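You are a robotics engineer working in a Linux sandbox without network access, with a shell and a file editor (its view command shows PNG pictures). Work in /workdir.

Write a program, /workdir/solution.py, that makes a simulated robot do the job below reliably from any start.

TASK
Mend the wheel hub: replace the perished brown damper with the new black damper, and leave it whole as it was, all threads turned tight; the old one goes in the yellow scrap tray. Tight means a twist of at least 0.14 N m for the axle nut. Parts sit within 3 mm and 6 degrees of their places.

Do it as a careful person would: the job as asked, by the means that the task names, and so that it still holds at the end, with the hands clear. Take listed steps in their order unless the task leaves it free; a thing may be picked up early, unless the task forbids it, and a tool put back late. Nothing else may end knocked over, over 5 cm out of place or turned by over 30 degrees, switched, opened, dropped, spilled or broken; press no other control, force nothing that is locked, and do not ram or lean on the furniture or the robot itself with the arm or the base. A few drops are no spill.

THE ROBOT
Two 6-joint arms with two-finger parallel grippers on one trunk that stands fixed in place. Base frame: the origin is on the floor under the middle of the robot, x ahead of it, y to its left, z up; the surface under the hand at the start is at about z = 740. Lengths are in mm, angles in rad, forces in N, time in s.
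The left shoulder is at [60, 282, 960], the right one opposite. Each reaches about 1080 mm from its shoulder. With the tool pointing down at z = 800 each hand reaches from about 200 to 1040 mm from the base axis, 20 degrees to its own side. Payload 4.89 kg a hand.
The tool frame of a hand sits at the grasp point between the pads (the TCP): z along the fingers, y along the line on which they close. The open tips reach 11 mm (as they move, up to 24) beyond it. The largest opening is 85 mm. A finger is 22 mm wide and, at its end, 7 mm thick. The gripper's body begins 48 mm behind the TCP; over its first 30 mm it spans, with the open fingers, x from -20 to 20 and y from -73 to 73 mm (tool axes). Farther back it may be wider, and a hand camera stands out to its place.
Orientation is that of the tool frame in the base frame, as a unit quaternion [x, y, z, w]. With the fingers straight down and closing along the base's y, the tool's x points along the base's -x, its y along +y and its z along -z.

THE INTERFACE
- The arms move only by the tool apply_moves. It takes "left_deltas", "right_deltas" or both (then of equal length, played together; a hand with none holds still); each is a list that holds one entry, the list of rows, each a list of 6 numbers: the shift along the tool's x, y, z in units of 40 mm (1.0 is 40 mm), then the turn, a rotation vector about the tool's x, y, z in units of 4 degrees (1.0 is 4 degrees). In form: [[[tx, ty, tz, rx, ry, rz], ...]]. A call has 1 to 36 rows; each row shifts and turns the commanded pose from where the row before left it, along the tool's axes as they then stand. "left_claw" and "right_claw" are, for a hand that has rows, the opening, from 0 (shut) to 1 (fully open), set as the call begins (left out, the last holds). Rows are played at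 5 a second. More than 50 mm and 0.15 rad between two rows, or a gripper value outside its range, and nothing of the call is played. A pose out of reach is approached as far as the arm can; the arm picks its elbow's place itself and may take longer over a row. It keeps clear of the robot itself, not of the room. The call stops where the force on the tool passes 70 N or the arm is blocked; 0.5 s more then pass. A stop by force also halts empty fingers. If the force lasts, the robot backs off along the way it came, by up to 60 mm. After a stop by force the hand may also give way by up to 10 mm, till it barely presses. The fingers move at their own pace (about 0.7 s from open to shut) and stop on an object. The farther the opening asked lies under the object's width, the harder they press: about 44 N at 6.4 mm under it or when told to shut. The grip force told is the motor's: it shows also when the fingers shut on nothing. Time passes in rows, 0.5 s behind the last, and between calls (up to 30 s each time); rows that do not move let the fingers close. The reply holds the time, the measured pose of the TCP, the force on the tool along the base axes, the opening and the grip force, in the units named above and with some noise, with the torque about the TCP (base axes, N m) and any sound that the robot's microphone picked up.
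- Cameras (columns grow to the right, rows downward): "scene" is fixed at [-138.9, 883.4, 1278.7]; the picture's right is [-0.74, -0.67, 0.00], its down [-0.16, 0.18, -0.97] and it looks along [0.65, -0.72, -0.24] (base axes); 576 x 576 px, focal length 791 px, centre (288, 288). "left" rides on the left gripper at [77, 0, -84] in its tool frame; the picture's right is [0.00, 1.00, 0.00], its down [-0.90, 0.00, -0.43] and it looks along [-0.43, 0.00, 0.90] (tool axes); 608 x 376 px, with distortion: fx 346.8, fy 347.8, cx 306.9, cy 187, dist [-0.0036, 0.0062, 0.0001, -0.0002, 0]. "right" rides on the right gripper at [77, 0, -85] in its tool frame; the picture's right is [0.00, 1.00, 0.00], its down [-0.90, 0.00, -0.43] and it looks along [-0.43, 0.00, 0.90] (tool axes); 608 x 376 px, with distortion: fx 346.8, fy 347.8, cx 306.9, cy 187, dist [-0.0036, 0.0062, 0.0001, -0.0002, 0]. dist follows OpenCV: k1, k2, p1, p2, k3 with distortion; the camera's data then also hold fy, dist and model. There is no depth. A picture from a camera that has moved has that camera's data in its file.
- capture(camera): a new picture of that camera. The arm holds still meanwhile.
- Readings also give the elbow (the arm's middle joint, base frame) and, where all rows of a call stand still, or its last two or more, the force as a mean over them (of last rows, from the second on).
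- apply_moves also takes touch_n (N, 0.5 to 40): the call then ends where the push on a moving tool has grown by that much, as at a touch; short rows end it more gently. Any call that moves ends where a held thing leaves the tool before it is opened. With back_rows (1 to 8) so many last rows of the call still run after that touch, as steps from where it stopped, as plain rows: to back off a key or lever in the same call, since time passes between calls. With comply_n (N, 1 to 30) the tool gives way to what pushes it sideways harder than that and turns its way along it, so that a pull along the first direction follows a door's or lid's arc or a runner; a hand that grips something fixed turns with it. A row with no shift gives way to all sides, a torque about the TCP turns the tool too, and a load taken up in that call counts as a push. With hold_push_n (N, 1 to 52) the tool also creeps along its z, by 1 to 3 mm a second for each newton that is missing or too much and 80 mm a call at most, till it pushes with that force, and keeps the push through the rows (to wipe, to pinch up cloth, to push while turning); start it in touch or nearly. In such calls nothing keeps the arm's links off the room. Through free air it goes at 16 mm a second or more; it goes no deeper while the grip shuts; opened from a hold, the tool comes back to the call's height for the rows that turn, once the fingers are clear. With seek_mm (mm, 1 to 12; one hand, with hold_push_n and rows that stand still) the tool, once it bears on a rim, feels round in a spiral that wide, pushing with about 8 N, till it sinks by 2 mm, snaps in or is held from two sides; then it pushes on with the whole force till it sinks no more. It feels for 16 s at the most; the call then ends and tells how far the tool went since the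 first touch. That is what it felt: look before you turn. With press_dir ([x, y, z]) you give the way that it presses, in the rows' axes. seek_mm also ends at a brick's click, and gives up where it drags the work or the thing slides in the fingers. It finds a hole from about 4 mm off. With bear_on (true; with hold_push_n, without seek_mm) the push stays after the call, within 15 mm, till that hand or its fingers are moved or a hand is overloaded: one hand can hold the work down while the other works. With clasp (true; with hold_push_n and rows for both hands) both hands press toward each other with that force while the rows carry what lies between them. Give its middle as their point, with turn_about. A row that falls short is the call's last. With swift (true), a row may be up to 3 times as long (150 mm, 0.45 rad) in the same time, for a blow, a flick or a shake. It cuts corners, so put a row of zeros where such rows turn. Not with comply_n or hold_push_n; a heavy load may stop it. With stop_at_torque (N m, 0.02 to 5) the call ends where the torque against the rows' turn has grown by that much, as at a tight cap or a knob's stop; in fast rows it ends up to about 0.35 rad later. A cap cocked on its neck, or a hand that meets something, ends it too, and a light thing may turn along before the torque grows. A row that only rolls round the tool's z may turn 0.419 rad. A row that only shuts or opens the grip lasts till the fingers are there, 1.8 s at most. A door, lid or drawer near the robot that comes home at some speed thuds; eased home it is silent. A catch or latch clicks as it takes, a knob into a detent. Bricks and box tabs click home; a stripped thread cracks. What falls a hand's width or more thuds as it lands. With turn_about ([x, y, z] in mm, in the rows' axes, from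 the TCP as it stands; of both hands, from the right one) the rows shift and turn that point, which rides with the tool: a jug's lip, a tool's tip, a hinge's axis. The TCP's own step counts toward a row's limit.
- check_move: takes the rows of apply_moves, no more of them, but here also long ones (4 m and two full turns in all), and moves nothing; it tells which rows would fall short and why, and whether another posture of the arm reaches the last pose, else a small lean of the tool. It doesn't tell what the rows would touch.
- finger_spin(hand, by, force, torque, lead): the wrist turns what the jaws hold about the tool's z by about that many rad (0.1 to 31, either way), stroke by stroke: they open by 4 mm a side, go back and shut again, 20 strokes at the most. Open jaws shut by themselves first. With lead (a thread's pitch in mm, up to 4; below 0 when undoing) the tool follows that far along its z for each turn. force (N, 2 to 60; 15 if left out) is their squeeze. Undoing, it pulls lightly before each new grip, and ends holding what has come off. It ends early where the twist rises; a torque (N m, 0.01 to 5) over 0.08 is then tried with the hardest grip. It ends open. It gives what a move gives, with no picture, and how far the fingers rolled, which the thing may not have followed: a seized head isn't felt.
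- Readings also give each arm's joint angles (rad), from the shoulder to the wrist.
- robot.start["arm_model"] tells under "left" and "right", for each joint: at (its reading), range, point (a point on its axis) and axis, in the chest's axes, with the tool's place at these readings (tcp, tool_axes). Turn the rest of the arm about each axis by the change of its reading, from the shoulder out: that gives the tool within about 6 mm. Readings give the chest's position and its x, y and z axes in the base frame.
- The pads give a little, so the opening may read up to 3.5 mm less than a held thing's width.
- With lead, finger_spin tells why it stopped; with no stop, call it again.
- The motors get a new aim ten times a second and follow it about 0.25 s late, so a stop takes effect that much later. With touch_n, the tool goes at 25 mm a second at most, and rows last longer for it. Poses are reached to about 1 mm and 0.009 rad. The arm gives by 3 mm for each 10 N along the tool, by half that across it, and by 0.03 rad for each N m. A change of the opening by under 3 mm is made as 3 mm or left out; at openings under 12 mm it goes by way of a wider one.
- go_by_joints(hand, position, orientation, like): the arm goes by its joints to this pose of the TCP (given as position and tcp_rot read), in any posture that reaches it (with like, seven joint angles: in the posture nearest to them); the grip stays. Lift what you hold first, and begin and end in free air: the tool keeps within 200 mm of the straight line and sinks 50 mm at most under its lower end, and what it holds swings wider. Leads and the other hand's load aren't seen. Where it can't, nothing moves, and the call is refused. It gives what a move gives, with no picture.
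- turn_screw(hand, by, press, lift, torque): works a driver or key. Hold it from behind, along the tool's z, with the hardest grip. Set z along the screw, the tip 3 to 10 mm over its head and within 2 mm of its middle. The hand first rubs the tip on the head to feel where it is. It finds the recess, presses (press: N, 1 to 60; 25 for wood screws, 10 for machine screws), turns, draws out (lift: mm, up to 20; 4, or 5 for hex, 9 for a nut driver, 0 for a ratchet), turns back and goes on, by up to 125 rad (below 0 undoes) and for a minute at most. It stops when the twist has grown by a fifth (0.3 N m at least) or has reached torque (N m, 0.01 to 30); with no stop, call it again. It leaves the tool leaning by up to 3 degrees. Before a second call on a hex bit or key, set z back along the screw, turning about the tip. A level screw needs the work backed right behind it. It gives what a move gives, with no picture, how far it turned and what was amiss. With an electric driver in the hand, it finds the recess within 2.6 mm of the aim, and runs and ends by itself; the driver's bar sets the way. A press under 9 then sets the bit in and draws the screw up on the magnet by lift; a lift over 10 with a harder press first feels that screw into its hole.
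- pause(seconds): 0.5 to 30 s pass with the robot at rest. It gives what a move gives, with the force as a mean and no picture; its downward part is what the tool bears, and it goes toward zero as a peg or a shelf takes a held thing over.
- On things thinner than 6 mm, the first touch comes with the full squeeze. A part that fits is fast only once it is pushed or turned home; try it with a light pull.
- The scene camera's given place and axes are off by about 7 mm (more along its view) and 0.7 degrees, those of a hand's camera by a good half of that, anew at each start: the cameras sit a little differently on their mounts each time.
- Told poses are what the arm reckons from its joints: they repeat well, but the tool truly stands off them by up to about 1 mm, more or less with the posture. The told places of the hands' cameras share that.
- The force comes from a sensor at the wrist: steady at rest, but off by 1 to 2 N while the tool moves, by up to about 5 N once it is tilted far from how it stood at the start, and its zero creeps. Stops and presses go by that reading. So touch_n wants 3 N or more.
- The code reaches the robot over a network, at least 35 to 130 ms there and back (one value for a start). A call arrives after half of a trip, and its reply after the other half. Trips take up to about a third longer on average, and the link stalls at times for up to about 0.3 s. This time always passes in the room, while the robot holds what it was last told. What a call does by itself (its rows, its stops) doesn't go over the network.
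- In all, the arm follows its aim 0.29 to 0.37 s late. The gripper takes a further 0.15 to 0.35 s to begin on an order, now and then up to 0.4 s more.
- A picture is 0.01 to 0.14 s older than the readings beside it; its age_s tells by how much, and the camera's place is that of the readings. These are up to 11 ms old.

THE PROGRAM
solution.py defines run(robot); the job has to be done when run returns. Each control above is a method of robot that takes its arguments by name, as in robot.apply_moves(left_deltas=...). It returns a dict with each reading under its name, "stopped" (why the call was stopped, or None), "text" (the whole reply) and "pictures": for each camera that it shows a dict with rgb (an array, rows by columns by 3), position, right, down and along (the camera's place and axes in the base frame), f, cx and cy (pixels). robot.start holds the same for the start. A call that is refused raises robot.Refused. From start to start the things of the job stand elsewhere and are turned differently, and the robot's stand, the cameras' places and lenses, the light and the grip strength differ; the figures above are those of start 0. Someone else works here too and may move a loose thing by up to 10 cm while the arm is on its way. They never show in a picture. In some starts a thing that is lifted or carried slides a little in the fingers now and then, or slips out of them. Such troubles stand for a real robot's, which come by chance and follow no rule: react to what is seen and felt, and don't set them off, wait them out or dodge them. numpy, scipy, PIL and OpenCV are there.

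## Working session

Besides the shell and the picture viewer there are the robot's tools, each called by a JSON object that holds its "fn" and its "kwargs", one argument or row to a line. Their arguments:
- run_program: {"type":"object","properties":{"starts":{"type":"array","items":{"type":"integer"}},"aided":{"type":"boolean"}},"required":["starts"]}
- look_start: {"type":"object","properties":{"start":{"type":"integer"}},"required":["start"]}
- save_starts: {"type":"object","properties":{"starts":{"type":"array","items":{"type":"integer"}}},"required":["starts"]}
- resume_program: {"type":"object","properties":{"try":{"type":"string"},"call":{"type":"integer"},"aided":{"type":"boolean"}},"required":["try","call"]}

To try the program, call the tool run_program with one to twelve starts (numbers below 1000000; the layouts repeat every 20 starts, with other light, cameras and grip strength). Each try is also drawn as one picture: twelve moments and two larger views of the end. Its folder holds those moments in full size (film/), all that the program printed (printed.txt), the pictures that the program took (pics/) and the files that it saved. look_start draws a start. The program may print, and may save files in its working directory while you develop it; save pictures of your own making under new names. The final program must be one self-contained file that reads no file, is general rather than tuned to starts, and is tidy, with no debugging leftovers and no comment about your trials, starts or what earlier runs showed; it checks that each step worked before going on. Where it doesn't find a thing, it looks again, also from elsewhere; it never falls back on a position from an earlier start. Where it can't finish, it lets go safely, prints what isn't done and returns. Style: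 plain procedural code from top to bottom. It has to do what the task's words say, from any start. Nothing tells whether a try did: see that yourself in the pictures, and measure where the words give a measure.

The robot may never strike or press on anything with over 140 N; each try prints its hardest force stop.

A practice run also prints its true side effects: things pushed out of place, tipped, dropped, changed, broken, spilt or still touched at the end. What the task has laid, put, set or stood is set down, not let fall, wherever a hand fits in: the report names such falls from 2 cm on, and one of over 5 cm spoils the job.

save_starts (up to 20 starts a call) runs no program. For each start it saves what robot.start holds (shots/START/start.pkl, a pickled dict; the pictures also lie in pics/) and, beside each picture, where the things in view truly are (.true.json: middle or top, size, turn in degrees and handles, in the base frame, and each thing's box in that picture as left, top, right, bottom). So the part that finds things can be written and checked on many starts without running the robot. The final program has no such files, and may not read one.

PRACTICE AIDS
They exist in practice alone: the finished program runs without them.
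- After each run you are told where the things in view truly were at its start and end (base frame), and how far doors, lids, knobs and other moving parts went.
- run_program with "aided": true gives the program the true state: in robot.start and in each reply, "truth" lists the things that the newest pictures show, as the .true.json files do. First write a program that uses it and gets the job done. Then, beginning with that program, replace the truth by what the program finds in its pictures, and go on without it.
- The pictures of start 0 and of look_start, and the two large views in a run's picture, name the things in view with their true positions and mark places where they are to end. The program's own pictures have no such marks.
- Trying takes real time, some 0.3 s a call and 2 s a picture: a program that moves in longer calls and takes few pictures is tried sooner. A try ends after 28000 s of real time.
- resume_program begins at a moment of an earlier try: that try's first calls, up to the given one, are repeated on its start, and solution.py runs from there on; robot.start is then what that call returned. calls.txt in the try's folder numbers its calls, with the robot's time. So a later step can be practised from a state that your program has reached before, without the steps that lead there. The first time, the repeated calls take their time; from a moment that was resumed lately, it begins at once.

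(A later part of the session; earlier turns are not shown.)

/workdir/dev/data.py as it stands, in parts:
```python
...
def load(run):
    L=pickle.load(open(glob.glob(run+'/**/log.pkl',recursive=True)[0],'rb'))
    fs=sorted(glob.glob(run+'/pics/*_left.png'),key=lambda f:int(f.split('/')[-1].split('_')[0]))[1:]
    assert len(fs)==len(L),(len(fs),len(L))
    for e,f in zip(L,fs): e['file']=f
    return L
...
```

```bash
cd /workdir/dev; cat src/60_handle.py
```

```text
# ---------------------------------------------------------------- picking up

def crowding(name, tcp, axes, width, pic=None):
    """How badly the open hand at this pose would meet the hub, the other things, or what else the picture shows."""
    end, half, hub = tip(width), width / 2 + 6, known['hub'][0]
    tips = np.array([[x, side * (half + y), end] for x in (-12, 0, 12) for y in (0, 8, 15) for side in (-1, 1)])
    body = [[x, y, end - 42] for x in (-21, 0, 21) for y in (-74, -60, -45, 45, 60, 74)]
    body += [[x, y, -46] for x in (-21, 0, 21) for y in range(-40, 41, 10)]
    body += [[x, y, -80] for x in (55, 70, 90) for y in (-20, 0, 20)]
    body += [[x, y, z] for radius, z in ((38, -85), (42, -130), (60, -200)) for x, y in ring(radius, 8)]
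    points = tcp + np.vstack([tips, body]) @ axes.T
    blocks = [(hub, radius, top) for radius, top in hub_steps()] + [(bolt, 5, bolt[2] + 6) for bolt in bolts()]
    blocks += [(known[other][0], THINGS[other]['size'] / 2, known[other][0][2] + THINGS[other]['height'])
               for other in THINGS if other in known and other != name and other not in mounted]
    hits = [(apart(points, middle) < radius + 3) & (points[:, 2] < top) for middle, radius, top in blocks]
    met = sum(hit.any() + 4 * hit[len(tips):].any() for hit in hits + [in_leaflet(points)])
    if pic is None or lowest(name, known[name]) > BENCH + 2:
        return 3 * met
    under = points * [1, 1, 0] + UP * BENCH
    taken = (shows(pic, 'seen', under) - shows(pic, 'bare', under)) * (points[:, 2] < BENCH + 22)
    return 3 * met + 3 * max(taken[:len(tips)].mean() - 0.15, 0) + taken[len(tips):].max()


def righting(name, up):
    """The pitch that brings a thing with this up in the tool's axes nearest to upright, and the tilt that is left."""
    period = 180 if name in REVERSIBLE else 360
    pitch = wrap(np.degrees(np.arctan2(up[0], -up[2])) - 30, period) + 30
    return np.clip(pitch, *PITCH_RANGE), abs(pitch - np.clip(pitch, *PITCH_RANGE))


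def grip_point(name, ahead, width, axes):
    """Where the TCP goes to grip the thing with the tool turned like this, its finger tips just off the ground."""
    thing, (place, own) = THINGS[name], known[name]
    tips = place + own @ [ahead, 0, thing['bite'] + 4 if tilt_of(own) < 45 else thing['height'] / 2] + 4 * axes[:, 2]
    slope = axes[2, 0] + 1e-6
    lack = max(lowest(name, known[name]) + 0.6 + 11 * abs(slope) + (width / 2 + 13) * abs(axes[2, 1]) - tips[2], 0)
    slide = np.clip(lack / slope, -8, 8) * (abs(slope) > 0.2)
    return tips + slide * axes[:, 0] + UP * (lack - slide * slope) - tip(width) * axes[:, 2]


def best_grip(name, pic=None, shunned=()):
    """The tool's pose and the width for taking the thing as it lies, and whether it can be fitted in that grip."""
    thing, (place, own) = THINGS[name], known[name]
    if 'damper' in name:
        options = [(180, 8, 50, 0), (0, 8, 50, 0.8), (90, 0, 23, 2), (-90, 0, 23, 2)]
    elif name == 'nut':
        options = [(turn, 0, 19, 0) if turn % 60 else (turn, 0, 22, 1) for turn in range(0, 360, 30)]
    else:
        options = [(turn, 0, thing['width'], 0) for turn in range(0, 360, 15)]
    grips = []
    for turn, ahead, width, awkward in options:
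        across = own @ pointing(turn)[:, 1]
        level = np.cross(UP, across) + 1e-6
        level /= np.linalg.norm(level)
        for pitch in (0,) if name in mounted else (0, 20, 40) if pic is None else (0, 20, 40, -35, -50):
            axes = leaning(place) @ np.c_[level, across, np.cross(level, across)] @ turn_by([0, pitch, 0])
            tcp = grip_point(name, ahead, width, axes)
            fits = width == thing['width'] and tilt_of(axes @ DOWN) < 3 and tilt_of(own) < 3
            if name == 'new damper':
                fits = fits and abs(wrist_angle(home(name)[0], home(name)[1] @ pointing(turn))) < 160
            cost = awkward + 1.5 * (not fits) + abs(yaw_of(axes @ DOWN)) / 200 + abs(pitch) / 60
            cost += 20 * across[2] ** 2 + (name != 'old damper') * righting(name, own[:, 2] @ axes)[1] / 20
            cost += 20 * (abs(wrist_angle(tcp, axes)) > 164 - abs(pitch) / 2) + crowding(name, tcp, axes, width, pic)
            cost += 3 * sum(np.trace(axes.T @ other) > 2.7 for other in shunned)
            grips.append((cost, tcp, axes, width, fits))
    return min(grips, key=lambda entry: entry[0])[1:]


def note(name, pose):
    """Notes where the thing is, and whether it sits in the hub."""
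    (place, axes), (seat, seat_axes), repeat = pose, home(name), THINGS[name]['repeat']
    known[name] = pose
    mounted.discard(name)
    if apart(place, seat) < 3.5 and tilt_of(axes) < 6:
        known[name] = at_height(seat, place[2]), axes
        turned = name in KEYED and abs(wrap(yaw_of(axes) - yaw_of(seat_axes), repeat)) > 5
        if name == 'nut' or (place[2] < seat[2] + 3 and not turned):
            mounted.add(name)


def hover(robot, name, pic=None, shunned=()):
    tcp, axes, width, _ = best_grip(name, pic, shunned)
    return travel(robot, tcp - axes[:, 2] * min(70, TRAVEL - tcp[2]), axes, width + 12)


def stands_free(pic, name, pose):
    """Whether the picture shows bare bench all round the thing."""
    place, axes = pose
    around = post(0.6 * THINGS[name]['size'] + 3, middle_of(name, pose), BENCH, BENCH)
    around = around[~hidden((around - place) @ axes, (camera(pic)[0] - place) @ axes, SHAPES[name]['solids'])]
    return (shows(pic, 'seen', around) - shows(pic, 'bare', around)).sum() < 7


def perched(pic, name, pose):
    """The thing's pose near this one if it rests on something unknown, after how sure that is."""
    middle = middle_of(name, pose)
    ray = camera(pic)[0] - middle
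    tilts = [turn_by([x, y, 0]) @ pose[1] for x, y in [(0, 0), *ring(12, 6), *ring(26, 10)]]
    poses = [(middle + ray * lift / ray[2] - axes[:, 2] * THINGS[name]['height'] / 2, axes)
             for lift in range(0, 20, 4) for axes in tilts]
    score, other = match(pic, name, poses, 7, (3, 3, 2, 6, 6, 6))
    differs = middle_of(name, other)[2] > middle[2] + 2.5 or tilt_of(other[1] @ pose[1].T) > 7
    return (score - 0.03) * differs, other


def look_closely(robot, name):
    """Looks at the thing from just over where it should be; gives the picture if it is there."""
    if not hover(robot, name):
        return None
    pic = picture(robot)
    score, pose = seen_at(pic, name, middle_of(name, known[name]), 4 if name in mounted else 14)
    if apart(middle_of(name, pose), known['hub'][0]) > 8:
        if name in fallen and score > 0.3 * SURE and not stands_free(pic, name, pose):
            score, pose = max((score, pose), perched(pic, name, pose), key=lambda entry: entry[0])
        rival = LOOK_ALIKES.get(name)
        if rival and rival not in mounted and seen_at(pic, rival, middle_of(name, pose), 6)[0] > score + 0.05:
            return None
    if score < (0.75 * SURE if name in mounted | fallen else SURE):
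        return None
    note(name, pose)
    return pic


def locate(robot, name):
    """Ends with the open hand over the thing, and gives the picture that shows it there."""
    doubted = name in fallen and doubts(middle_of(name, known[name])) > 1
    pic = None if name in missing or doubted else look_closely(robot, name)
    if pic is not None:
        return pic
    if name in mounted:
        mounted.discard(name)
        fallen.add(name)
    missing.add(name)
    for patience in (0, 1, 4):
        for pose in search(robot, name, patience):
            note(name, pose)
            pic = look_closely(robot, name)
            if pic is not None:
                missing.discard(name)
                return pic
        fallen.add(name)
    raise RuntimeError('the ' + name + ' was not found')


def take(robot, name, pic, shunned):
    """Grips the thing under the hand. Gives its pose in the tool's frame and the grip's kind, or None.

    The washer is so thin that the finger tips first feel their way down to its foot."""
    tcp, axes, width, fits = best_grip(name, pic, shunned)
    shunned.append(axes)
    before = tcp - axes[:, 2] * (min(THINGS[name]['height'] + 8, 30) if fits else 45)
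    if not (hover(robot, name, pic, shunned[:-1]) and move(robot, before, axes, 20)):
        return None
    aim(robot, tcp, axes, touch_n=6)
    if now['stopped']:
        shift(robot, UP * 1.5)
    if tool()[0][2] - tcp[2] > 0.6 * (THINGS[name]['height'] - THINGS[name]['bite']) + 1:
        return None
    place, own = known[name]
    if fits and name not in mounted:
        score, (place, own) = match(picture(robot), name, [known[name]], 2)
        if score < 0.7 * SURE or apart(place, known[name][0]) > 3:
            return None
    if name == 'washer' and tilt_of(axes @ DOWN) < 3:
        shift(robot, -UP * (1.8 if name in mounted else 5), 0.6, touch_n=4)
    grip(robot, 0)
    if not holding(width):
        letdowns.append(middle_of(name, known[name]))
        grip(robot, width + 12)
        return None
    letdowns.clear()
    if fits:
        fallen.discard(name)
    tcp, axes = tool()
    off_middle = (middle_of(name, (place, own)) - tcp) @ axes[:, 1]
    return dict(place=(place - tcp) @ axes - [0, off_middle, 0], axes=axes.T @ own, width=width, fits=fits)


# ---------------------------------------------------------------- carrying and setting down

def held_pose(held):
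    tcp, axes = tool()
    return tcp + axes @ held['place'], axes @ held['axes']


def hand_for(held, place, own):
    """The tool's pose that gives the held thing this pose."""
    axes = own @ held['axes'].T
    return place - axes @ held['place'], axes


def still_held(robot, name, held):
    """Whether the thing is still in the fingers; if not, it is to be looked for, first of all under the hand."""
    if holding(held['width']):
        return True
    known[name] = at_height(tool()[0], BENCH), np.eye(3)
    fallen.add(name)
    missing.add(name)
    grip(robot, held['width'] + 12)
    return False


def carry(robot, name, held, place, own):
    """Lifts the held thing clear and brings its foot to a place; tells whether it is still held.

    A damper stays low where its way does not lead past the axle, and is then turned away from the hub."""
    (start, before), (tcp, axes), hub = tool(), hand_for(held, *lying(name, own, place)), known['hub'][0]
    start = start - 40 * before[:, 2] * (tilt_of(before @ DOWN) > 10)
    low = 'damper' in name and held['fits'] and ((np.array([start, tcp]) - hub) @ home(name)[1][:, 0] > 40).all()
    height = (HUB_FACE + 24 if low else AXLE_TOP + 16) + tcp[2] - place[2]
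    inward = apart(start, hub) > apart(tcp, hub)
    up, over = at_height(start, height), at_height(tcp, height)
    turning = [(up, axes, 30) if inward else (over, before, 30)] if low else []
    mounted.discard(name)
    for goal, turned, step in [(start, before, 20), (up, before, 20), *turning, (over, axes, 30), (tcp, axes, 40)]:
        if not is_at(goal, turned):
            move(robot, goal, turned, step)
        if not still_held(robot, name, held):
            return False
    return True


def check_grip(robot, name, held):
    """Looks whether the thing has slid in the fingers, and notes how it sits now."""
    pic, (place, own), (tcp, axes) = picture(robot), held_pose(held), tool()
    squash = np.array([1, now['left_gripper_width'] / 52 if 'damper' in name else 1, 1])
    steady, unmoved = match(pic, name, [(place, own * squash)], 0)
    turns = range(-12, 13, 2) if THINGS[name]['repeat'] else [0]
    score, pose = match(pic, name, [(place - UP * sag, turn_by(UP * turn) @ own * squash)
                                    for sag in (0, 3, 6, 9) for turn in turns], 6, (3, 3, 3, 1, 1, 5))
    if steady > score - 0.06 and apart(unmoved[0], place) < 1.5:
        score, pose = steady, unmoved
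    if score > 0.7 * SURE:
        change = pose[1] / squash @ own.T
        if tilt_of(change) < 3:
            change = turn_by(UP * yaw_of(change) * bool(THINGS[name]['repeat']))
        held.update(place=(pose[0] - tcp) @ axes, axes=axes.T @ change @ own)


def let_go(robot, name, held, level):
    pose = held_pose(held)
    yaw = yaw_of(pose[1]) if THINGS[name]['repeat'] else 0
    known[name] = at_height(middle_of(name, pose), level), turn_by(UP * yaw)
    grip(robot, held['width'] + 12)
    shift(robot, UP * 40, 20)


def lower(robot, name, held, level):
    """Lowers the held thing until it bears on something; gives how far it then is over the level."""
    force = 10 if name == 'carrier' or level > PLATE else 4
    shift(robot, UP * (level - 6 - lowest(name, held_pose(held))), 3, touch_n=force)
    return lowest(name, held_pose(held)) - level


def put_down(robot, name, held, spot):
    """Sets the held thing on the bench, as nearly upright as the hand can pitch."""
    pitch = righting(name, held['axes'][:, 2])[0]
    ways = [pointing(yaw, pitch) @ held['axes'] for yaw in ((90, -90) if abs(pitch) > 10 else (0, 60, -60))]
    own = min(ways, key=lambda way: crowding(name, *hand_for(held, *lying(name, way, spot)), held['width']))
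    if carry(robot, name, held, spot + UP * (20 if held['fits'] else 45), own):
        lower(robot, name, held, BENCH)
        if still_held(robot, name, held):
            let_go(robot, name, held, BENCH)


def tray_is_there(robot):
    return match(picture(robot), 'tray', [known['tray']], 8)[0] > 0.85 * SURE


def put_in_tray(robot, name, held):
    """Sets the held thing on the tray's floor, following the tray if it is moved; tells whether the hand is free."""
    for _ in range(4):
        place, axes = known['tray']
        own = leaning(place) @ pointing(wrap(yaw_of(axes) + 90, 180)) @ held['axes']
        if not carry(robot, name, held, at_height(place, BENCH + 60), own):
            return True
        low = tray_is_there(robot) and lower(robot, name, held, TRAY_FLOOR) < 15
        if not still_held(robot, name, held):
            return True
        if low and tray_is_there(robot):
            let_go(robot, name, held, TRAY_FLOOR)
            return True
        find(robot, 'tray')
    return False


def put_in_hub(robot, name, held):
    """Slides the held thing onto the axle or into its pocket; tells whether the hand is free."""
    (seat, axes), repeat = home(name), THINGS[name]['repeat']
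    mouth = AXLE_TOP if name in STACK else HUB_FACE
    level = THREAD_START if name == 'nut' else seat[2]
    yaw, hand_yaw = yaw_of(held_pose(held)[1]), yaw_of(axes @ held['axes'].T @ DOWN)
    own = turn_by(UP * (yaw_of(axes) + wrap(hand_yaw, repeat) - hand_yaw if name in KEYED else yaw))
    for _ in range(3):
        if not carry(robot, name, held, at_height(seat, mouth + (16 if name in STACK else 24)), own):
            return True
        check_grip(robot, name, held)
        aim(robot, *hand_for(held, at_height(seat, mouth + 5), own), touch_n=6)
        if lower(robot, name, held, level) > 4 and holding(held['width']):
            feel_home(robot, name, held, level)
        if not still_held(robot, name, held):
            return True
        if held_pose(held)[0][2] < level + 4:
            let_go(robot, name, held, level)
            note(name, (at_height(seat, level), known[name][1]))
            return True
    return False


def feel_home(robot, name, held, level):
    """Feels for the way in with a thing that has come to bear too high."""
    if name == 'carrier' and held_pose(held)[0][2] < level + 24:
        for angle in (6, -12, 18, -24, 12):
            roll(robot, angle, 1, hold_push_n=10)
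            if held_pose(held)[0][2] < level + 4 or not holding(held['width']):
                return
    else:
        play(robot, np.zeros((3, 6)), hold_push_n=12, seek_mm=5)
        if holding(held['width']) and held_pose(held)[0][2] > level + 4:
            shift(robot, UP * 4)
            lower(robot, name, held, level)


# ---------------------------------------------------------------- the axle nut

def grip_nut(robot, yaw, foot):
    """Grips the nut on the axle across its flats."""
    nut = THINGS['nut']
    tcp = at_height(known['hub'][0], foot + nut['bite'] + tip(nut['width']) + 0.4)
    if now['left_gripper_width'] < 28:
        grip(robot, 30)
    roll(robot, wrist_angle(tcp, pointing(yaw)) - wrist_angle(*tool()))
    aim(robot, tcp, pointing(yaw))
    grip(robot, 0)
    if not holding(nut['width']):
        raise RuntimeError('the nut is not between the fingers')


def stroke_range(flats):
    """The lowest yaw at which the hand fits flats at this yaw, and how far the wrist can turn up from it."""
    zero = wrist_angle(known['hub'][0], pointing(0))
    low = flats + 60 * np.ceil((-163 - zero - flats) / 60)
    return low, 60 * np.floor((164 - zero - low) / 60)


def pulls_free(robot):
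    """Whether the nut follows a light pull, once the hand has given way to any side load on it."""
    shift(robot, 0.2 * at_height(now['left_wrist_force'], 0))
    return shift(robot, UP * 6, 2, touch_n=6) and now['left_wrist_force'][2] > -4


def unscrew(robot):
    """Turns the nut off its thread, stroke by stroke, and ends holding it."""
    foot = known['nut'][0][2]
    if foot < THINGS['nut']['seat'] + 1:
        roll(robot, 8, 1)
    low, span = stroke_range(yaw_of(tool()[1] @ DOWN))
    for _ in range(16):
        if foot > THREAD_START - 1.2 and (pulls_free(robot) or not holding(THINGS['nut']['width'])):
            return
        grip_nut(robot, low, foot)
        roll(robot, span)
        foot = min(foot + LEAD * span / 360, THREAD_START)
    raise RuntimeError('the nut does not come off')


def start_thread(robot):
    """Turns the nut back and then forward under a light push until it holds; gives how far it has gone on."""
    low, span = stroke_range(yaw_of(known['nut'][1]) + 30)
    for _ in range(5):
        grip_nut(robot, low + span - 120, THREAD_START)
        roll(robot, 120, 8, hold_push_n=4)
        roll(robot, -240, 8, hold_push_n=4)
        if not pulls_free(robot):
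            return 240
        shift(robot, -UP * 8, 2, touch_n=5)
    raise RuntimeError('the nut does not catch its thread')


def twist_borne(robot):
    """Tries the nut with the fingers, a degree at a time; gives the twist that it bore, in N m."""
    locate(robot, 'nut')
    rest = now['left_moment'][2]
    grip_nut(robot, wrap(yaw_of(known['nut'][1]) + 30, 60) - 0.5, known['nut'][0][2])
    twist = 0
    for _ in range(10):
        roll(robot, -1)
        twist = max(twist, now['left_moment'][2] - rest)
        if twist > TWIST:
            break
    grip(robot, 31)
    return twist


def tighten(robot):
    """Runs the nut down in long strokes while it is sure to be loose, then turns it tight and tries it."""
    turned = start_thread(robot)
    low, span = stroke_range(yaw_of(tool()[1] @ DOWN))
    loose = 360 * ((THREAD_START - THINGS['nut']['seat']) / LEAD - 0.8)
    while turned + 60 < loose:
        angle = min(span, 60 * ((loose - turned) // 60))
        grip_nut(robot, low + span, THREAD_START - LEAD * turned / 360)
        roll(robot, -angle)
        turned += angle
    foot = THREAD_START - LEAD * turned / 360
    for _ in range(5):
        grip_nut(robot, wrap(yaw_of(tool()[1] @ DOWN), 60), foot)
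        now.update(robot.finger_spin(hand='left', by=12, force=30, lead=LEAD, torque=TWIST))
        shift(robot, UP * 30, 15)
        twist, foot = twist_borne(robot), known['nut'][0][2]
        if twist > 0.85 * TWIST:
            if foot > THINGS['nut']['seat'] + 2:
                raise RuntimeError('the nut is tight but stands too high')
            return
    raise RuntimeError('the nut does not come tight')
```

```bash
cd /workdir/dev; cat src/70_job.py; cat build.sh; cat x_drop.py; cat shim.py
```

```text
# ---------------------------------------------------------------- the job

def has_arrived(name, goal):
    place = middle_of(name, known[name])
    if goal == 'bench':
        return apart(place, known['hub'][0]) > 110 + THINGS[name]['size'] / 2 and tilt_of(known[name][1]) < 3
    return inside('tray', place, (58, 48)) if goal == 'tray' else name in mounted


def bring(robot, name, goal):
    """Brings the thing to the bench, the tray or the hub, and goes on until a picture shows it there.

    A thing that lies toppled or badly for the hand is first stood on a free place. One that has dropped into the
    tray is taken up again and set down."""
    shunned, spots = [], {'bench': free_spot(robot, name, STACK[name])} if goal == 'bench' else {}
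    dropped = False
    for _ in range(16):
        pic = locate(robot, name)
        if has_arrived(name, goal) and not (dropped and len(shunned) < 4):
            fallen.discard(name)
            return
        stop = goal if goal == 'tray' or best_grip(name, pic, shunned)[3] else 'aside'
        if stop == 'aside' and stop not in spots:
            spots[stop] = free_spot(robot, name)
            continue
        held = take(robot, name, pic, shunned)
        if held is None:
            shift(robot, -40 * tool()[1][:, 2], 20)
            continue
        if name == 'nut' and name in mounted:
            unscrew(robot)
        if stop in spots:
            put_down(robot, name, held, spots[stop])
        elif not (put_in_tray if goal == 'tray' else put_in_hub)(robot, name, held):
            put_down(robot, name, held, free_spot(robot, name))
        dropped = goal == 'tray' and name in missing
        shunned.clear()
    raise RuntimeError('the ' + name + ' does not get to the ' + goal)


def stand_clear(robot):
    """Opens the hand, after setting down whatever it holds, and takes it up out of the way."""
    if now['left_finger_force'] > 8 and now['left_gripper_width'] > 5:
        shift(robot, UP * (BENCH - tool()[0][2]), 5, touch_n=8)
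        grip(robot, now['left_gripper_width'] + 12)
    rise(robot, OVERVIEW, 30)


def run(robot):
    for memory in (now, known, mounted, fallen, missing, letdowns):
        memory.clear()
    mount[:] = 0
    now.update(robot.start)
    steps = [('find the hub', find_hub, ())]
    steps += [('find the ' + name, find, (name,)) for name in ('new damper', 'tray')]
    steps += [('take off the ' + name, bring, (name, 'bench')) for name in STACK]
    steps += [('find the old damper', find_pocket, ())]
    steps += [('put the old damper in the tray', bring, ('old damper', 'tray'))]
    steps += [('fit the ' + name, bring, (name, 'hub')) for name in ['new damper', *reversed(STACK)]]
    steps += [('tighten the nut', tighten, ())]
    try:
        shift(robot, [430, -520, 1180] - tool('right')[0], hand='right')
        while steps:
            _, step, arguments = steps[0]
            step(robot, *arguments)
            steps.pop(0)
        print('The hub is mended and its nut is tight.')
    except (RuntimeError, robot.Refused) as trouble:
        print(f'Stopped: {trouble}. Not done: {", ".join(step[0] for step in steps)}.')
    stand_clear(robot)
#!/bin/bash
cd /workdir; cat dev/src/*.py > solution.py
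[ "$1" = final ] || cat $1 dev/shim.py >> solution.py
python3 dev/chk.py; wc -l solution.py; awk 'length>120{print FILENAME": "FNR}' dev/src/*.py
# ---- practice only: drop things on purpose and recover them
def _drop(robot,name,rng):
    global righting
    pic=locate(robot,name); keep=righting; wild=rng.random()<(.5 if name=='nut' else 0)
    if wild and name not in mounted and (name=='cover' or rng.random()<.3): righting=lambda n,up:(0,0 if up[0]<-.3 else 70)
    held=take(robot,name,pic,[]); righting=keep
    if held is None: shift(robot,UP*40); return False
    hub=known['hub'][0]; w=np.array(STACK.get(name,(-110,-150)),float); w*=(rng.uniform(150,220) if wild else rng.uniform(12,120))/np.linalg.norm(w)
    mounted.discard(name); rise(robot,TRAVEL)
    move(robot,at_height(hub[:2]+w,TRAVEL-7*(not wild)),pointing(90*np.sign(w[1]) if wild else 0,rng.uniform(45,78) if wild else 0))
    if wild and np.linalg.norm(w)>150: shift(robot,-UP*90)
    grip(robot,held['width']+20); still_held(robot,name,held); return True
def run(robot):
    for memory in (now, known, mounted, fallen, missing): memory.clear()
    mount[:]=0; missing.add('new damper'); now.update(robot.start)
    rng=np.random.default_rng(int(np.asarray(now['pictures']['left']['rgb']).sum()))
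    shift(robot, [430, -520, 1180] - tool('right')[0], hand='right'); find_hub(robot); find(robot,'new damper'); find(robot,'tray')
    def trial(name,goal,n):
        for _ in range(n):
            t=now['t']
            try:
                if not _drop(robot,name,rng): continue
                t=now['t']; overview(robot,known[name][0]); a=_tr(name); c=len(_LOG); a=' '.join(a.split(' ')[-3::2])
                bring(robot,name,goal); print('%.0f'%t,name[:3],'#%d'%c,a,'>','%.0fs'%(now['t']-t),_tr(name).split(' ')[-1],end=' | ')
            except RuntimeError as e: print('%.0f'%t,'#%d'%c,a,'FAIL',e,end=' | '); stand_clear(robot); known.pop(name); break
            finally:
                if 'damper' in name: STACK.pop(name,None)
    for name in list(STACK):
        bring(robot,name,'bench'); trial(name,'bench',{'carrier':0,'washer':2,'cover':2}.get(name,4))
    find_pocket(robot); _EV.clear()


# ---- dev shim
import pickle, sys, traceback, time as _time
_FULL={'nut':'axle nut','washer':'thick washer','spacer':'axle spacer','cover':'dust cover','carrier':'sprocket carrier','old damper':'perished brown damper','new damper':'black damper','tray':'yellow scrap tray'}
_LOG=[]; _F=[]; _EV=[]
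def _w(s):
    _F[0].write('%6.1f %s\n'%(now.get('t',0),s)); _F[0].flush()
def _stack():
    f=sys._getframe(2); o=[]; nm=''
    while f and f.f_code.co_name!='run':
        if not f.f_code.co_name.startswith('_') and f.f_code.co_name not in('play','picture','<lambda>'):
            o.append(f.f_code.co_name)
            if isinstance(f.f_locals.get('name'),str): nm=f.f_locals['name']
        f=f.f_back
    return '>'.join(o[::-1]),nm
def _tr(n):
    L=[t for t in now.get('truth') or [] if t['name']==_FULL.get(n)]
    return 'T%s z%s y%.0f t%.0f'%(L[0]['centre'][:2],L[0]['foot_top_z'][0],L[0]['yaw'],L[0]['tilt']) if L else 'T-'
class _R:
    def __init__(s,r): s.r=r; s.start=r.start; s.Refused=r.Refused
    def __getattr__(s,k):
        def _call(**kw):
            st,nm=_stack(); r=getattr(s.r,k)(**kw)
            if k=='capture':
                now['truth']=r.get('truth')
                _LOG.append(dict(tag=st+' '+nm,name=nm,p=tool()[0],R=tool()[1],w=now['left_gripper_width'],truth=r.get('truth'),t=now['t'],mount=mount.copy(),known=dict(known),mounted=set(mounted),fallen=set(fallen)))
                pickle.dump(_LOG,open('log.pkl','wb')); _w('PIC %d %s %s'%(len(_LOG)-1,st,nm))
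            else:
                now.update(r); p,R=tool()
                ex='; '.join(l for l in r['text'].split('\n') if not l.startswith(('left_','right_','chest','t:','left joints','right joints')))
                _w('%s [%s] p%s y%.0f w%.1f g%.0f F%s Mz%.2f %s %s'%(st,nm,p.round(1),yaw_of(R@DOWN),r['left_gripper_width'],r['left_finger_force'],r['left_wrist_force'],r['left_moment'][2],_tr(nm or 'nut'),ex[:200]))
                if 'left the tool' in (r['stopped'] or ''): _EV.append('%.0f SLIP %s %s %s'%(now['t'],nm,(p-known['hub'][0]).round(),_tr(nm)))
            return r
        return _call
def _wrapf(n,fmt):
    f=globals()[n]
    def _g(*a,**k):
        t0=_time.process_time(); r=f(*a,**k); s=fmt(a,r,sys._getframe(1).f_code.co_name)
        if s: _w('   %s %s (%.1fs)'%(n,s,_time.process_time()-t0))
        return r
    globals()[n]=_g
def _fm(a,r,c): return c not in('seen_at','sightings') and '%s %.2f %s y%.1f t%.1f %s'%(a[1],r[0],r[1][0].round(1),yaw_of(r[1][1]),tilt_of(r[1][1]),_tr(a[1]))
def _ev(n):
    f=globals()[n]
    def _g(*a,**k):
        _EV.append('%.0f %s %s'%(now['t'],n,a[1] if len(a)>1 else '')); return f(*a,**k)
    globals()[n]=_g
_wrapf('match',_fm); _wrapf('seen_at',_fm)
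_wrapf('sightings',lambda a,r,c:'%s %s'%(a[1],np.round(r).tolist())); _wrapf('hub_in',lambda a,r,c:'%.3f %s'%r)
_wrapf('calibrate',lambda a,r,c:'%s %s %s'%(r,known.get('hub',[0])[0],mount.round(2))); _wrapf('free_spot',lambda a,r,c:'%s %s'%(a[1],(r-known['hub'][0]).round()))
_wrapf('twist_borne',lambda a,r,c:_EV.append('twist %.2f'%r) or '%.2f'%r)
for _n in ('search','feel_home','stand_up'):
    if _n in globals(): _ev(_n)
_run=run
def run(robot):
    _F[:]=[open('log.txt','w')]; _LOG.clear(); _EV.clear()
    try: _run(_R(robot))
    except Exception: print(traceback.format_exc()[-900:])
    print('t',now['t'],'; '.join(_EV)[-600:])
```

```bash
cd /workdir/dev; cat off.py; echo -----; cat t_n2.py; echo -----; cat t_s2.py; echo -----; cat sub.py; echo ----; cat tk.py; ls ../runs; ls ../runs | wc -l
```

```text
import sys,glob,time; sys.path.insert(0,'/workdir/dev')
from data import *
for f in sorted(glob.glob('/workdir/dev/src/*.py')): exec(compile(open(f).read(),f,'exec'))
np.set_printoptions(suppress=True,linewidth=200,precision=2)
FULL.update({'old damper':FULL['old'],'new damper':FULL['new']})
def getpic(e):
    now.update(left_position=e['p'],left_tcp_rot=Rotation.from_matrix(e['R']).as_quat(),left_gripper_width=e['w'])
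    return prepare(loadpic(e['file']))
def tpose(e,n):
    t=T(e,n)
    if t is None: return None
    return np.array([*t['centre'][:2],t['foot_top_z'][0]]),turn_by(UP*(t['yaw']+(90 if n=='carrier' else 0)))
def draw(pic,name,pose,im=None,col=(255,0,0),k=2):
    if im is None: im=cv2.resize((255*(pic['rgb']/255.)**.7).astype(np.uint8),None,fx=k,fy=k,interpolation=cv2.INTER_CUBIC)
    _,uv,_=outline_in(pic,SHAPES[name],*pose)
    for (u,v),s in zip(uv,sample(pic['seen'],uv)): cv2.circle(im,(int(round((u+.5)*k-.5)),int(round((v+.5)*k-.5))),0 if k<3 else 1,col if s>.99 else (0,0,255),-1)
    return im
def crop(pic,im,place,r=70,k=2,txt=''):
    u,v=(project(pic,place)*k).round().astype(int); r*=k
    c=cv2.getRectSubPix(im,(2*r,2*r),(float(u),float(v))); cv2.putText(c,txt,(2,12),0,.42,(255,255,0),1); return c
def sheet(ims,n,f='/tmp/m.png'):
    ims=ims+[ims[0]*0]*(-len(ims)%n)
    Image.fromarray(np.vstack([np.hstack(ims[i:i+n]) for i in range(0,len(ims),n)])).save(f)
def setup(e):
    mount[:]=e['mount']; known.clear(); known.update(e['known']); mounted.clear(); mounted.update(e['mounted']); fallen.clear(); fallen.update(e['fallen'])
    return getpic(e)
-----
exec(open('/workdir/dev/off.py').read())
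from multiprocessing import Pool
def job(d):
    out=[]
    for i,e in enumerate(load(d)):
        n=e['name']
        if n!=sys.argv[2] or 'look_closely' not in e['tag'] or n not in e['fallen']: continue
        pic=setup(e); missing.clear(); missing.add(n); t=T(e,n); p0=middle_of(n,known[n])
        s,p=seen_at(pic,n,p0,14); s2,p2=perched(pic,n,p) if s>.3*SURE and not stands_free(pic,n,p) else (0,p)
        tr=t is not None and apart(middle_of(n,p),t['centre'])<5
        if tr or max(s,s2)>.2: out.append('%s#%d %s %.2f t%.0f/%.2f t%.0f %s'%(d[-2:],i,'TRUE%d'%t['tilt'] if tr else 'f',s,tilt_of(p[1]),s2,tilt_of(p2[1]),(middle_of(n,p)-known['hub'][0]).round().astype(int).tolist()))
    return out
if __name__=='__main__':
    cv2.setNumThreads(1)
    for o in Pool(2).map(job,sorted(glob.glob('/workdir/runs/%s_*'%sys.argv[1]))): print(' | '.join(o[:22]))
-----
exec(open('/workdir/dev/off.py').read())
import inspect
from multiprocessing import Pool
src=open('/workdir/dev/src/50_find.py').read(); a=src.index('def sightings'); exec(src[a:src.index('def search')].replace('likely.append(place)','likely.append(np.r_[place,score,tilt_of(pose[1])])').replace('[:3]',''))
def job(d):
    out=[]; cnt={}
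    for i,e in enumerate(load(d)):
        n=e['name']; first=e['tag'].startswith('trial>overview')
        if not first and not ('search>overview' in e['tag'] and n in e['fallen']): continue
        cnt[n]=cnt.get(n,0)+1
        if not first and (cnt[n]%int(sys.argv[2]) or cnt[n]>40): continue
        pic=setup(e); missing.clear(); missing.add(n); fallen.clear(); fallen.add(n); t=T(e,n); t0=time.time(); S=sightings(pic,n,0); h=known['hub'][0]
        tr=[s for s in S if t and apart(s,t['centre'])<12]; fa=[s for s in S if not(t and apart(s,t['centre'])<12)]
        vis=t and shows(pic,'seen',np.array(t['centre'])+np.array([[0,0,0],[15,15,0],[-15,-15,0],[15,-15,0],[-15,15,0]])).min()>.9
        out.append(('%s#%d %s'%(d[-2:],i,n[:3]),'t%d'%t['tilt'] if vis else '-',tr[0][3] if tr else 0,tr[0][4] if tr else 0,fa[0][3] if fa else 0,(fa[0][:3]-h).round().astype(int).tolist()+[int(fa[0][4])] if fa else '',time.time()-t0))
    return out
if __name__=='__main__':
    cv2.setNumThreads(1); R=sum(Pool(2).map(job,sorted(glob.glob('/workdir/runs/%s_*'%sys.argv[1]))),[])
    for r in R:
        if (r[1]!='-' and r[2]<.5) or r[4]>.36: print('%s %s T%.2f t%.0f F%.2f %s'%r[:6])
    print(len(R),'time',np.mean([r[6] for r in R]).round(1),max(r[6] for r in R))
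-----
def sub(p,*pairs):
    p='/workdir/dev/src/'+p; s=open(p).read()
    for a,b in zip(pairs[::2],pairs[1::2]):
        if isinstance(a,tuple):
            i=s.index(a[0]); j=s.index(a[1],i) if a[1] else len(s); s=s[:i]+b+s[j:]
        else:
            assert s.count(a)==1,(p,a,s.count(a)); s=s.replace(a,b)
    open(p,'w').write(s)
----
import sys,re,numpy as np
# tk.py run t0 t1 : one short entry per close look / take / set-down, hub-relative
d,t0,t1=sys.argv[1],float(sys.argv[2]),float(sys.argv[3]); out=[]; last=None
num=lambda s:np.array([float(x) for x in re.findall(r'-?\d+\.?\d*',s)])
for l in open('/workdir/runs/%s/log.txt'%d):
    try: t=float(l.split()[0])
    except: continue
    if 'calibrate True' in l: h=num(l.split('[')[1])[:3]*[1,1,0]
    if not t0<=t<=t1: continue
    m=re.search(r'T\[.*?\] z\S+ y\S+ t\d+',l); T=''
    if m:
        v=num(m.group()); T='{%d,%d z%d t%d}'%(v[0]-h[0],v[1]-h[1],v[2],v[4])
    rel=lambda s:'%d,%d,%d'%tuple(num(s)[:3]-h)
    s=None
    if 'PIC' in l: tag=l; continue
    if 'seen_at' in l and 'look_closely' in tag: s='\n%d#%s see %s %s t%d'%(t,tag.split()[2],re.search(r' (\d\.\d\d) ',l).group(1),rel(l.split('[')[1]),num(l.split(']')[1])[1]); tag='x'
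    elif ' match' in l and tag=='x': s='per %s %s t%d'%(re.search(r' (\d\.\d\d) ',l).group(1),rel(l.split('[')[1]),num(l.split(']')[1])[1])
    elif re.search(r'take>(grip|aim|move)|let_go>grip',l) and ('grip' in l.split()[1] or 'stopped' in l or 'reach' in l):
        s='%s %s %s%s'%('drop' if 'let_go' in l else l.split()[1].split('take>')[1][:4],rel(l.split(' p[')[1]),' '.join(l.split(' p[')[1].split(']')[1].split()[:2]),'!'*('stopped' in l)+'R'*('reach' in l))
    elif 'limit' in l: s='LIMIT '+l.split()[1][-30:]
    elif 'left the tool' in l: s='SLIP '+rel(l.split(' p[')[1])
    if s:
        out.append(s+(T if T!=last else '')); last=T or last
print('==',d,'; '.join(out)[:int(sys.argv[4]) if len(sys.argv)>4 else 1500])
002_start0
003_start0
004_start0
005_start0
006_start0
007_start0
008_start0
009_start0
010_start1
010_start13
010_start14
010_start2
010_start3
010_start9
011_start11
011_start17
011_start4
012_start11
012_start17
012_start4
013_start20
013_start21
013_start22
013_start23
013_start25
013_start26
013_start27
013_start28
013_start29
013_start30
013_start32
013_start33
014_start41
014_start44
014_start47
014_start52
015_start47
016_start41
016_start44
016_start47
016_start52
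016_start55
016_start58
017_start41
017_start44
017_start47
017_start52
018_start28
018_start34
018_start35
018_start36
018_start37
018_start38
018_start39
018_start40
018_start41
018_start42
018_start43
018_start45
019_start11
019_start28
019_start35
019_start37
019_start38
019_start39
019_start44
019_start47
020_start11
020_start28
020_start35
020_start37
020_start38
020_start39
020_start44
020_start47
75
```

```bash
cd /workdir; python3 - <<'E'
import json,glob,numpy as np
for s in range(20):
    T={}
    for f in glob.glob(f'shots/{s}/**/*.true.json',recursive=True):
        d=json.load(open(f)); d=d if isinstance(d,list) else d.get('things',d)
        for t in d: T[t['name']]=t
    if not T: continue
    g=lambda n:np.array(T[n].get('centre',T[n].get('middle',[0,0]))[:2]) if n in T else None
    h=g('axle nut')
    print(s,h,[(None if g(n) is None else (g(n)-h).round().tolist()) for n in('black damper','yellow scrap tray')])
print(list(T))
E
```

```text
0 [737.  55.] [[-38.0, 0.0], [-39.0, -240.0]]
1 [487. 205.] [[-178.0, -109.0], [28.0, -180.0]]
2 [437. 305.] [[-150.0, -95.0], [22.0, -169.0]]
3 [537. 255.] [[-164.0, -140.0], [40.0, -250.0]]
4 [687. 105.] [[-143.0, -153.0], None]
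5 [687. 105.] [[-76.0, -265.0], None]
6 [637.  55.] [[-63.0, -217.0], [-185.0, -104.0]]
7 [637. 155.] [[-188.0, -167.0], [40.0, -250.0]]
8 [437. 205.] [[-130.0, -302.0], [-1.0, -204.0]]
9 [787.   5.] [[-196.0, -190.0], [8.0, -186.0]]
10 [787. 105.] [[-38.0, 0.0], None]
11 [487. 305.] [[33.0, -122.0], [-93.0, -254.0]]
12 [537. 305.] [[-172.0, -184.0], None]
13 [437. 255.] [[-157.0, -42.0], [-132.0, -271.0]]
14 [737.  55.] [[-38.0, 0.0], [40.0, -250.0]]
15 [587. 205.] [[-127.0, -160.0], [40.0, -250.0]]
16 [737.  55.] [[-38.0, 0.0], [40.0, -250.0]]
17 [487. 305.] [[8.0, -195.0], [-163.0, -94.0]]
18 [787. 105.] [[-179.0, -223.0], None]
19 [637.  55.] [[-136.0, 13.0], [-89.0, -283.0]]
['black damper', 'sprocket carrier', 'dust cover', 'axle spacer', 'thick washer', 'axle nut', 'hub scrap', 'yellow scrap tray', 'ribbed board', 'green roller']
```

```bash
cd /workdir; for d in runs/01[0-8]_*; do s=$(grep -o "SLIP[^;]*" $d/printed.txt | tr '\n' '|'); [ -n "$s" ] && echo "$(basename $d) $s"; done; cd dev; python3 tk.py 020_start39 180 890 1500; python3 tk.py 020_start38 575 1230 1200; python3 tk.py 020_start37 508 770 1500
```

```text
011_start4 SLIP washer [ -0.  -1. 210.] T[687.0, 105.0] z891.0 y-90 t0|
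012_start11 SLIP washer [ 15. 161.  27.] T[505.0, 465.0] z740.0 y-145 t0|
013_start21 SLIP spacer [ -0.   0. 212.] T[487.0, 205.0] z873.0 y-93 t0|SLIP cover [ 30. 223. 108.] T[527.0, 431.0] z740.0 y-86 t0|
013_start23 SLIP nut [-45. 165. 211.] T[496.0, 404.0] z740.0 y-171 t0|SLIP carrier [ -0.  -0. 243.] T[537.0, 255.0] z811.0 y-90 t0|
013_start26 SLIP washer [ 20. 165.  44.] T[658.0, 219.0] z740.0 y-45 t0|
013_start28 SLIP spacer [-44. 221. 212.] T[429.0, 409.0] z736.0 y28 t90|
013_start30 SLIP spacer [-47. 222. 134.] T[740.0, 326.0] z740.0 y-60 t0|SLIP nut [-43. 166. 158.] T[771.0, 215.0] z740.0 y-3 t180|
018_start28 SLIP spacer [  0.   0. 212.] T[437.0, 205.0] z873.0 y-88 t0|SLIP spacer [-10.  47. 213.] T[451.0, 605.0] z738.0 y116 t89|
018_start35 SLIP washer [ 20. 165.  27.] T[608.0, 373.0] z740.0 y-90 t0|SLIP washer [ -4. 167.  27.] T[580.0, 379.0] z740.0 y-92 t0|SLIP washer [-172.   30.   27.] T[421.0, 241.0] z740.0 y-7 t0|SLIP washer [-166.   35.   27.] T[419.0, 241.0] z740.0 y-7 t0|SLIP washer [-169.   38.   27.] T[414.0, 248.0] z740.0 y-20 t0|
018_start38 SLIP carrier [ -0.  -0. 228.] T[787.0, 105.0] z811.0 y-90 t0|SLIP carrier [ -0.  -0. 234.] T[787.0, 105.0] z811.0 y-90 t0|
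018_start39 SLIP washer [ 19. 161.  28.] T[661.0, 220.0] z740.0 y-62 t0|
018_start40 SLIP nut [-38. 138. 212.] T[703.0, 178.0] z740.0 y64 t0|
== 020_start39 
195#18 see 0.54 -79,143,749 t90{-81,139 z740 t90}; per 0.54 -78,143,750 t89; 
205#20 see 0.54 -78,143,749 t90; per 0.54 -78,143,750 t88; aim> -95,106,805 y67 w33.1!; 
221#21 see 0.54 -78,143,749 t90; per 0.54 -78,143,750 t89; aim> -73,154,773 y66 w33.5!; 
229#22 see 0.54 -79,143,749 t90; per 0.54 -79,143,750 t89; aim> -74,152,773 y-113 w33.5!; 
256#23 see 0.54 -78,143,749 t90; per 0.54 -78,143,750 t89; aim> -99,99,805 y-114 w33.1!; 
277#24 see 0.55 -78,143,749 t90; per 0.55 -78,143,750 t89; aim> -80,138,773 y67 w33.5!; grip -80,139,779 y67 w13.0{-80,138 z740 t90}; grip -80,139,781 y67 w33.8{-79,138 z740 t90}; 
299#25 see 0.52 -77,142,749 t90; aim> -78,137,773 y-113 w33.8!; grip -78,137,779 y-113 w13.3{-78,137 z740 t90}; grip -78,137,778 y-113 w33.8{-77,137 z740 t90}; 
339#31 see 0.04 121,-140,749 t90; 
362#36 see 0.19 -124,628,749 t90; per 0.43 -125,625,756 t71; aim> -142,632,784 y-0 w31.7!; 
380#37 see 0.10 -119,611,749 t90; 
389#40 see 0.22 -122,606,749 t90; per 0.45 -120,609,764 t71; grip -124,604,785 y9 w0.0; grip -124,604,785 y9 w31.0; 
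403#41 see 0.15 -119,622,749 t90; per 0.46 -124,621,766 t103; aim> -114,618,784 y-11 w31.0!; grip -114,617,786 y-10 w0.0; grip -114,617,786 y-10 w31.0; 
428#44 see 0.20 -89,571,749 t90; per 0.17 -88,574,764 t75; 
438#46 see 0.16 -95,572,749 t90; per 0.28 -91,575,765 t78; 
448#48 see 0.15 -53,583,749 t90; per 0.47 -47,580,766 t105; grip -49,584,782 y-43 w0.0; grip -49,584,783 y-43 w35.3; 
469#49 see 0.16 -47,571,749 t90; per 0.28 -54,570,
== 020_start38 
592#101 see 0.21 133,-127,750 t90{-11,64 z838 t90}; per 0.35 123,-125,766 t86; 
601#103 see 0.05 136,-134,750 t90; 
623#111 see 0.27 133,-127,750 t90; per 0.33 128,-126,758 t86; grip 116,-135,782 y96 w0.0; grip 116,-135,782 y96 w33.9; 
645#112 see 0.14 134,-125,750 t90; per 0.10 139,-124,751 t95; 
653#115 see 0.28 -6,4,873 t0; 
715#134 see 0.11 -135,602,750 t90; 
741#145 see 0.09 -99,566,750 t90; 
755#148 see 0.12 -58,588,750 t90; per 0.37 -53,594,760 t99; aim> -56,599,782 y-36 w33.6!; grip -57,600,782 y-36 w0.0; grip -57,600,782 y-36 w33.9; 
776#149 see 0.11 -68,574,750 t90; 
859#178 see 0.13 -54,589,750 t90; per 0.35 -50,594,760 t98; aim> -30,582,780 y-38 w33.6!; grip -29,581,782 y-38 w0.0; grip -29,581,781 y-38 w33.9; 
885#182 see 0.11 -119,559,750 t90; 
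899#187 see 0.11 -127,597,750 t90; 
915#192 see 0.09 -128,605,750 t90; 
986#213 see 0.08 -118,558,750 t90; 
1004#217 see 0.07 114,261,750 t90; 
1050#232 see 0.04 142,-122,750 t90; 
1091#246 see 0.19 11,-36,851 t90; per 0.20 11,-35,854 t86; 
1161#267 see 0.08 114,259,750 t90; 
1174#270 see 0.11 -123,587,750 t90; 
1185#272 see 0.08 -110,575,750 t90; 
1197#275 see 0.53 0,0,861 t0{1,0 z861 t0}; grip 0,0,884 y-0 w41.9; drop 29,224,7
== 020_start37 
524#78 see 0.42 -75,280,750 t90{-67,280 z736 t90}; 
533#80 see 0.45 -66,272,750 t90; grip -70,292,767 y-81 w17.9{-68,280 z736 t90}; drop -195,29,944 y84 w34.1{-206,7 z739 t90}; 
582#81 see 0.46 -197,6,750 t90{-206,6 z740 t90}; move -222,14,958 y-4 w34.3R; aim> -222,14,958 y-4 w34.3R; aim> -222,14,958 y-4 w34.3R; aim> -222,14,958 y-4 w34.3R; 
592#82 see 0.47 -197,6,750 t90; move -206,8,830 y-8 w34.3R; aim> -206,8,830 y-8 w34.3R; 
596#83 see 0.49 -197,7,750 t90; aim> -164,17,808 y-14 w34.3!; 
610#84 see 0.46 -197,7,750 t90; move -226,11,959 y-8 w34.3R; aim> -226,11,959 y-8 w34.3R; aim> -226,11,960 y-8 w34.3R; aim> -226,11,959 y-8 w34.3R; 
620#85 see 0.47 -197,7,750 t90; move -202,30,832 y172 w34.3R; aim> -203,30,832 y172 w34.3R; aim> -203,30,832 y172 w34.3R; aim> -203,30,832 y172 w34.3R; 
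642#86 see 0.47 -197,7,750 t90; move -205,8,830 y-7 w34.3R; aim> -205,8,830 y-7 w34.3R; 
646#87 see 0.46 -197,7,750 t90; aim> -164,17,808 y-13 w34.3!; 
661#88 see 0.46 -197,7,750 t90; move -220,17,960 y-4 w34.3R; aim> -220,17,960 y-4 w34.3R; aim> -220,17,960 y-4 w34.3R; aim> -220,17,960 y-4 w34.3R; 
671#89 see 0.46 -197,7,750 t90; move -226,11,960 y-7 w34.3R; aim> -226,11,960 y-7 w34.3R; aim> -226,11,960 y-7 w34.3R; aim> -226,11,960 y-7 w34.3R; 
681#90 see 0.47 -197,7,750 t90; move -203,30,834 y172 w34.3R; aim> -203,30,834 y172 w34.3R; aim> -203,30,834 y172 w34.3R; aim> -203,30,834 y172 w34.3R; 
703#91 see 0.46 -197,7,750 t90; move -206,8,829 y-7 w34.3R; aim> -206,8,829 y-7 w34.3R; aim> -206,
```

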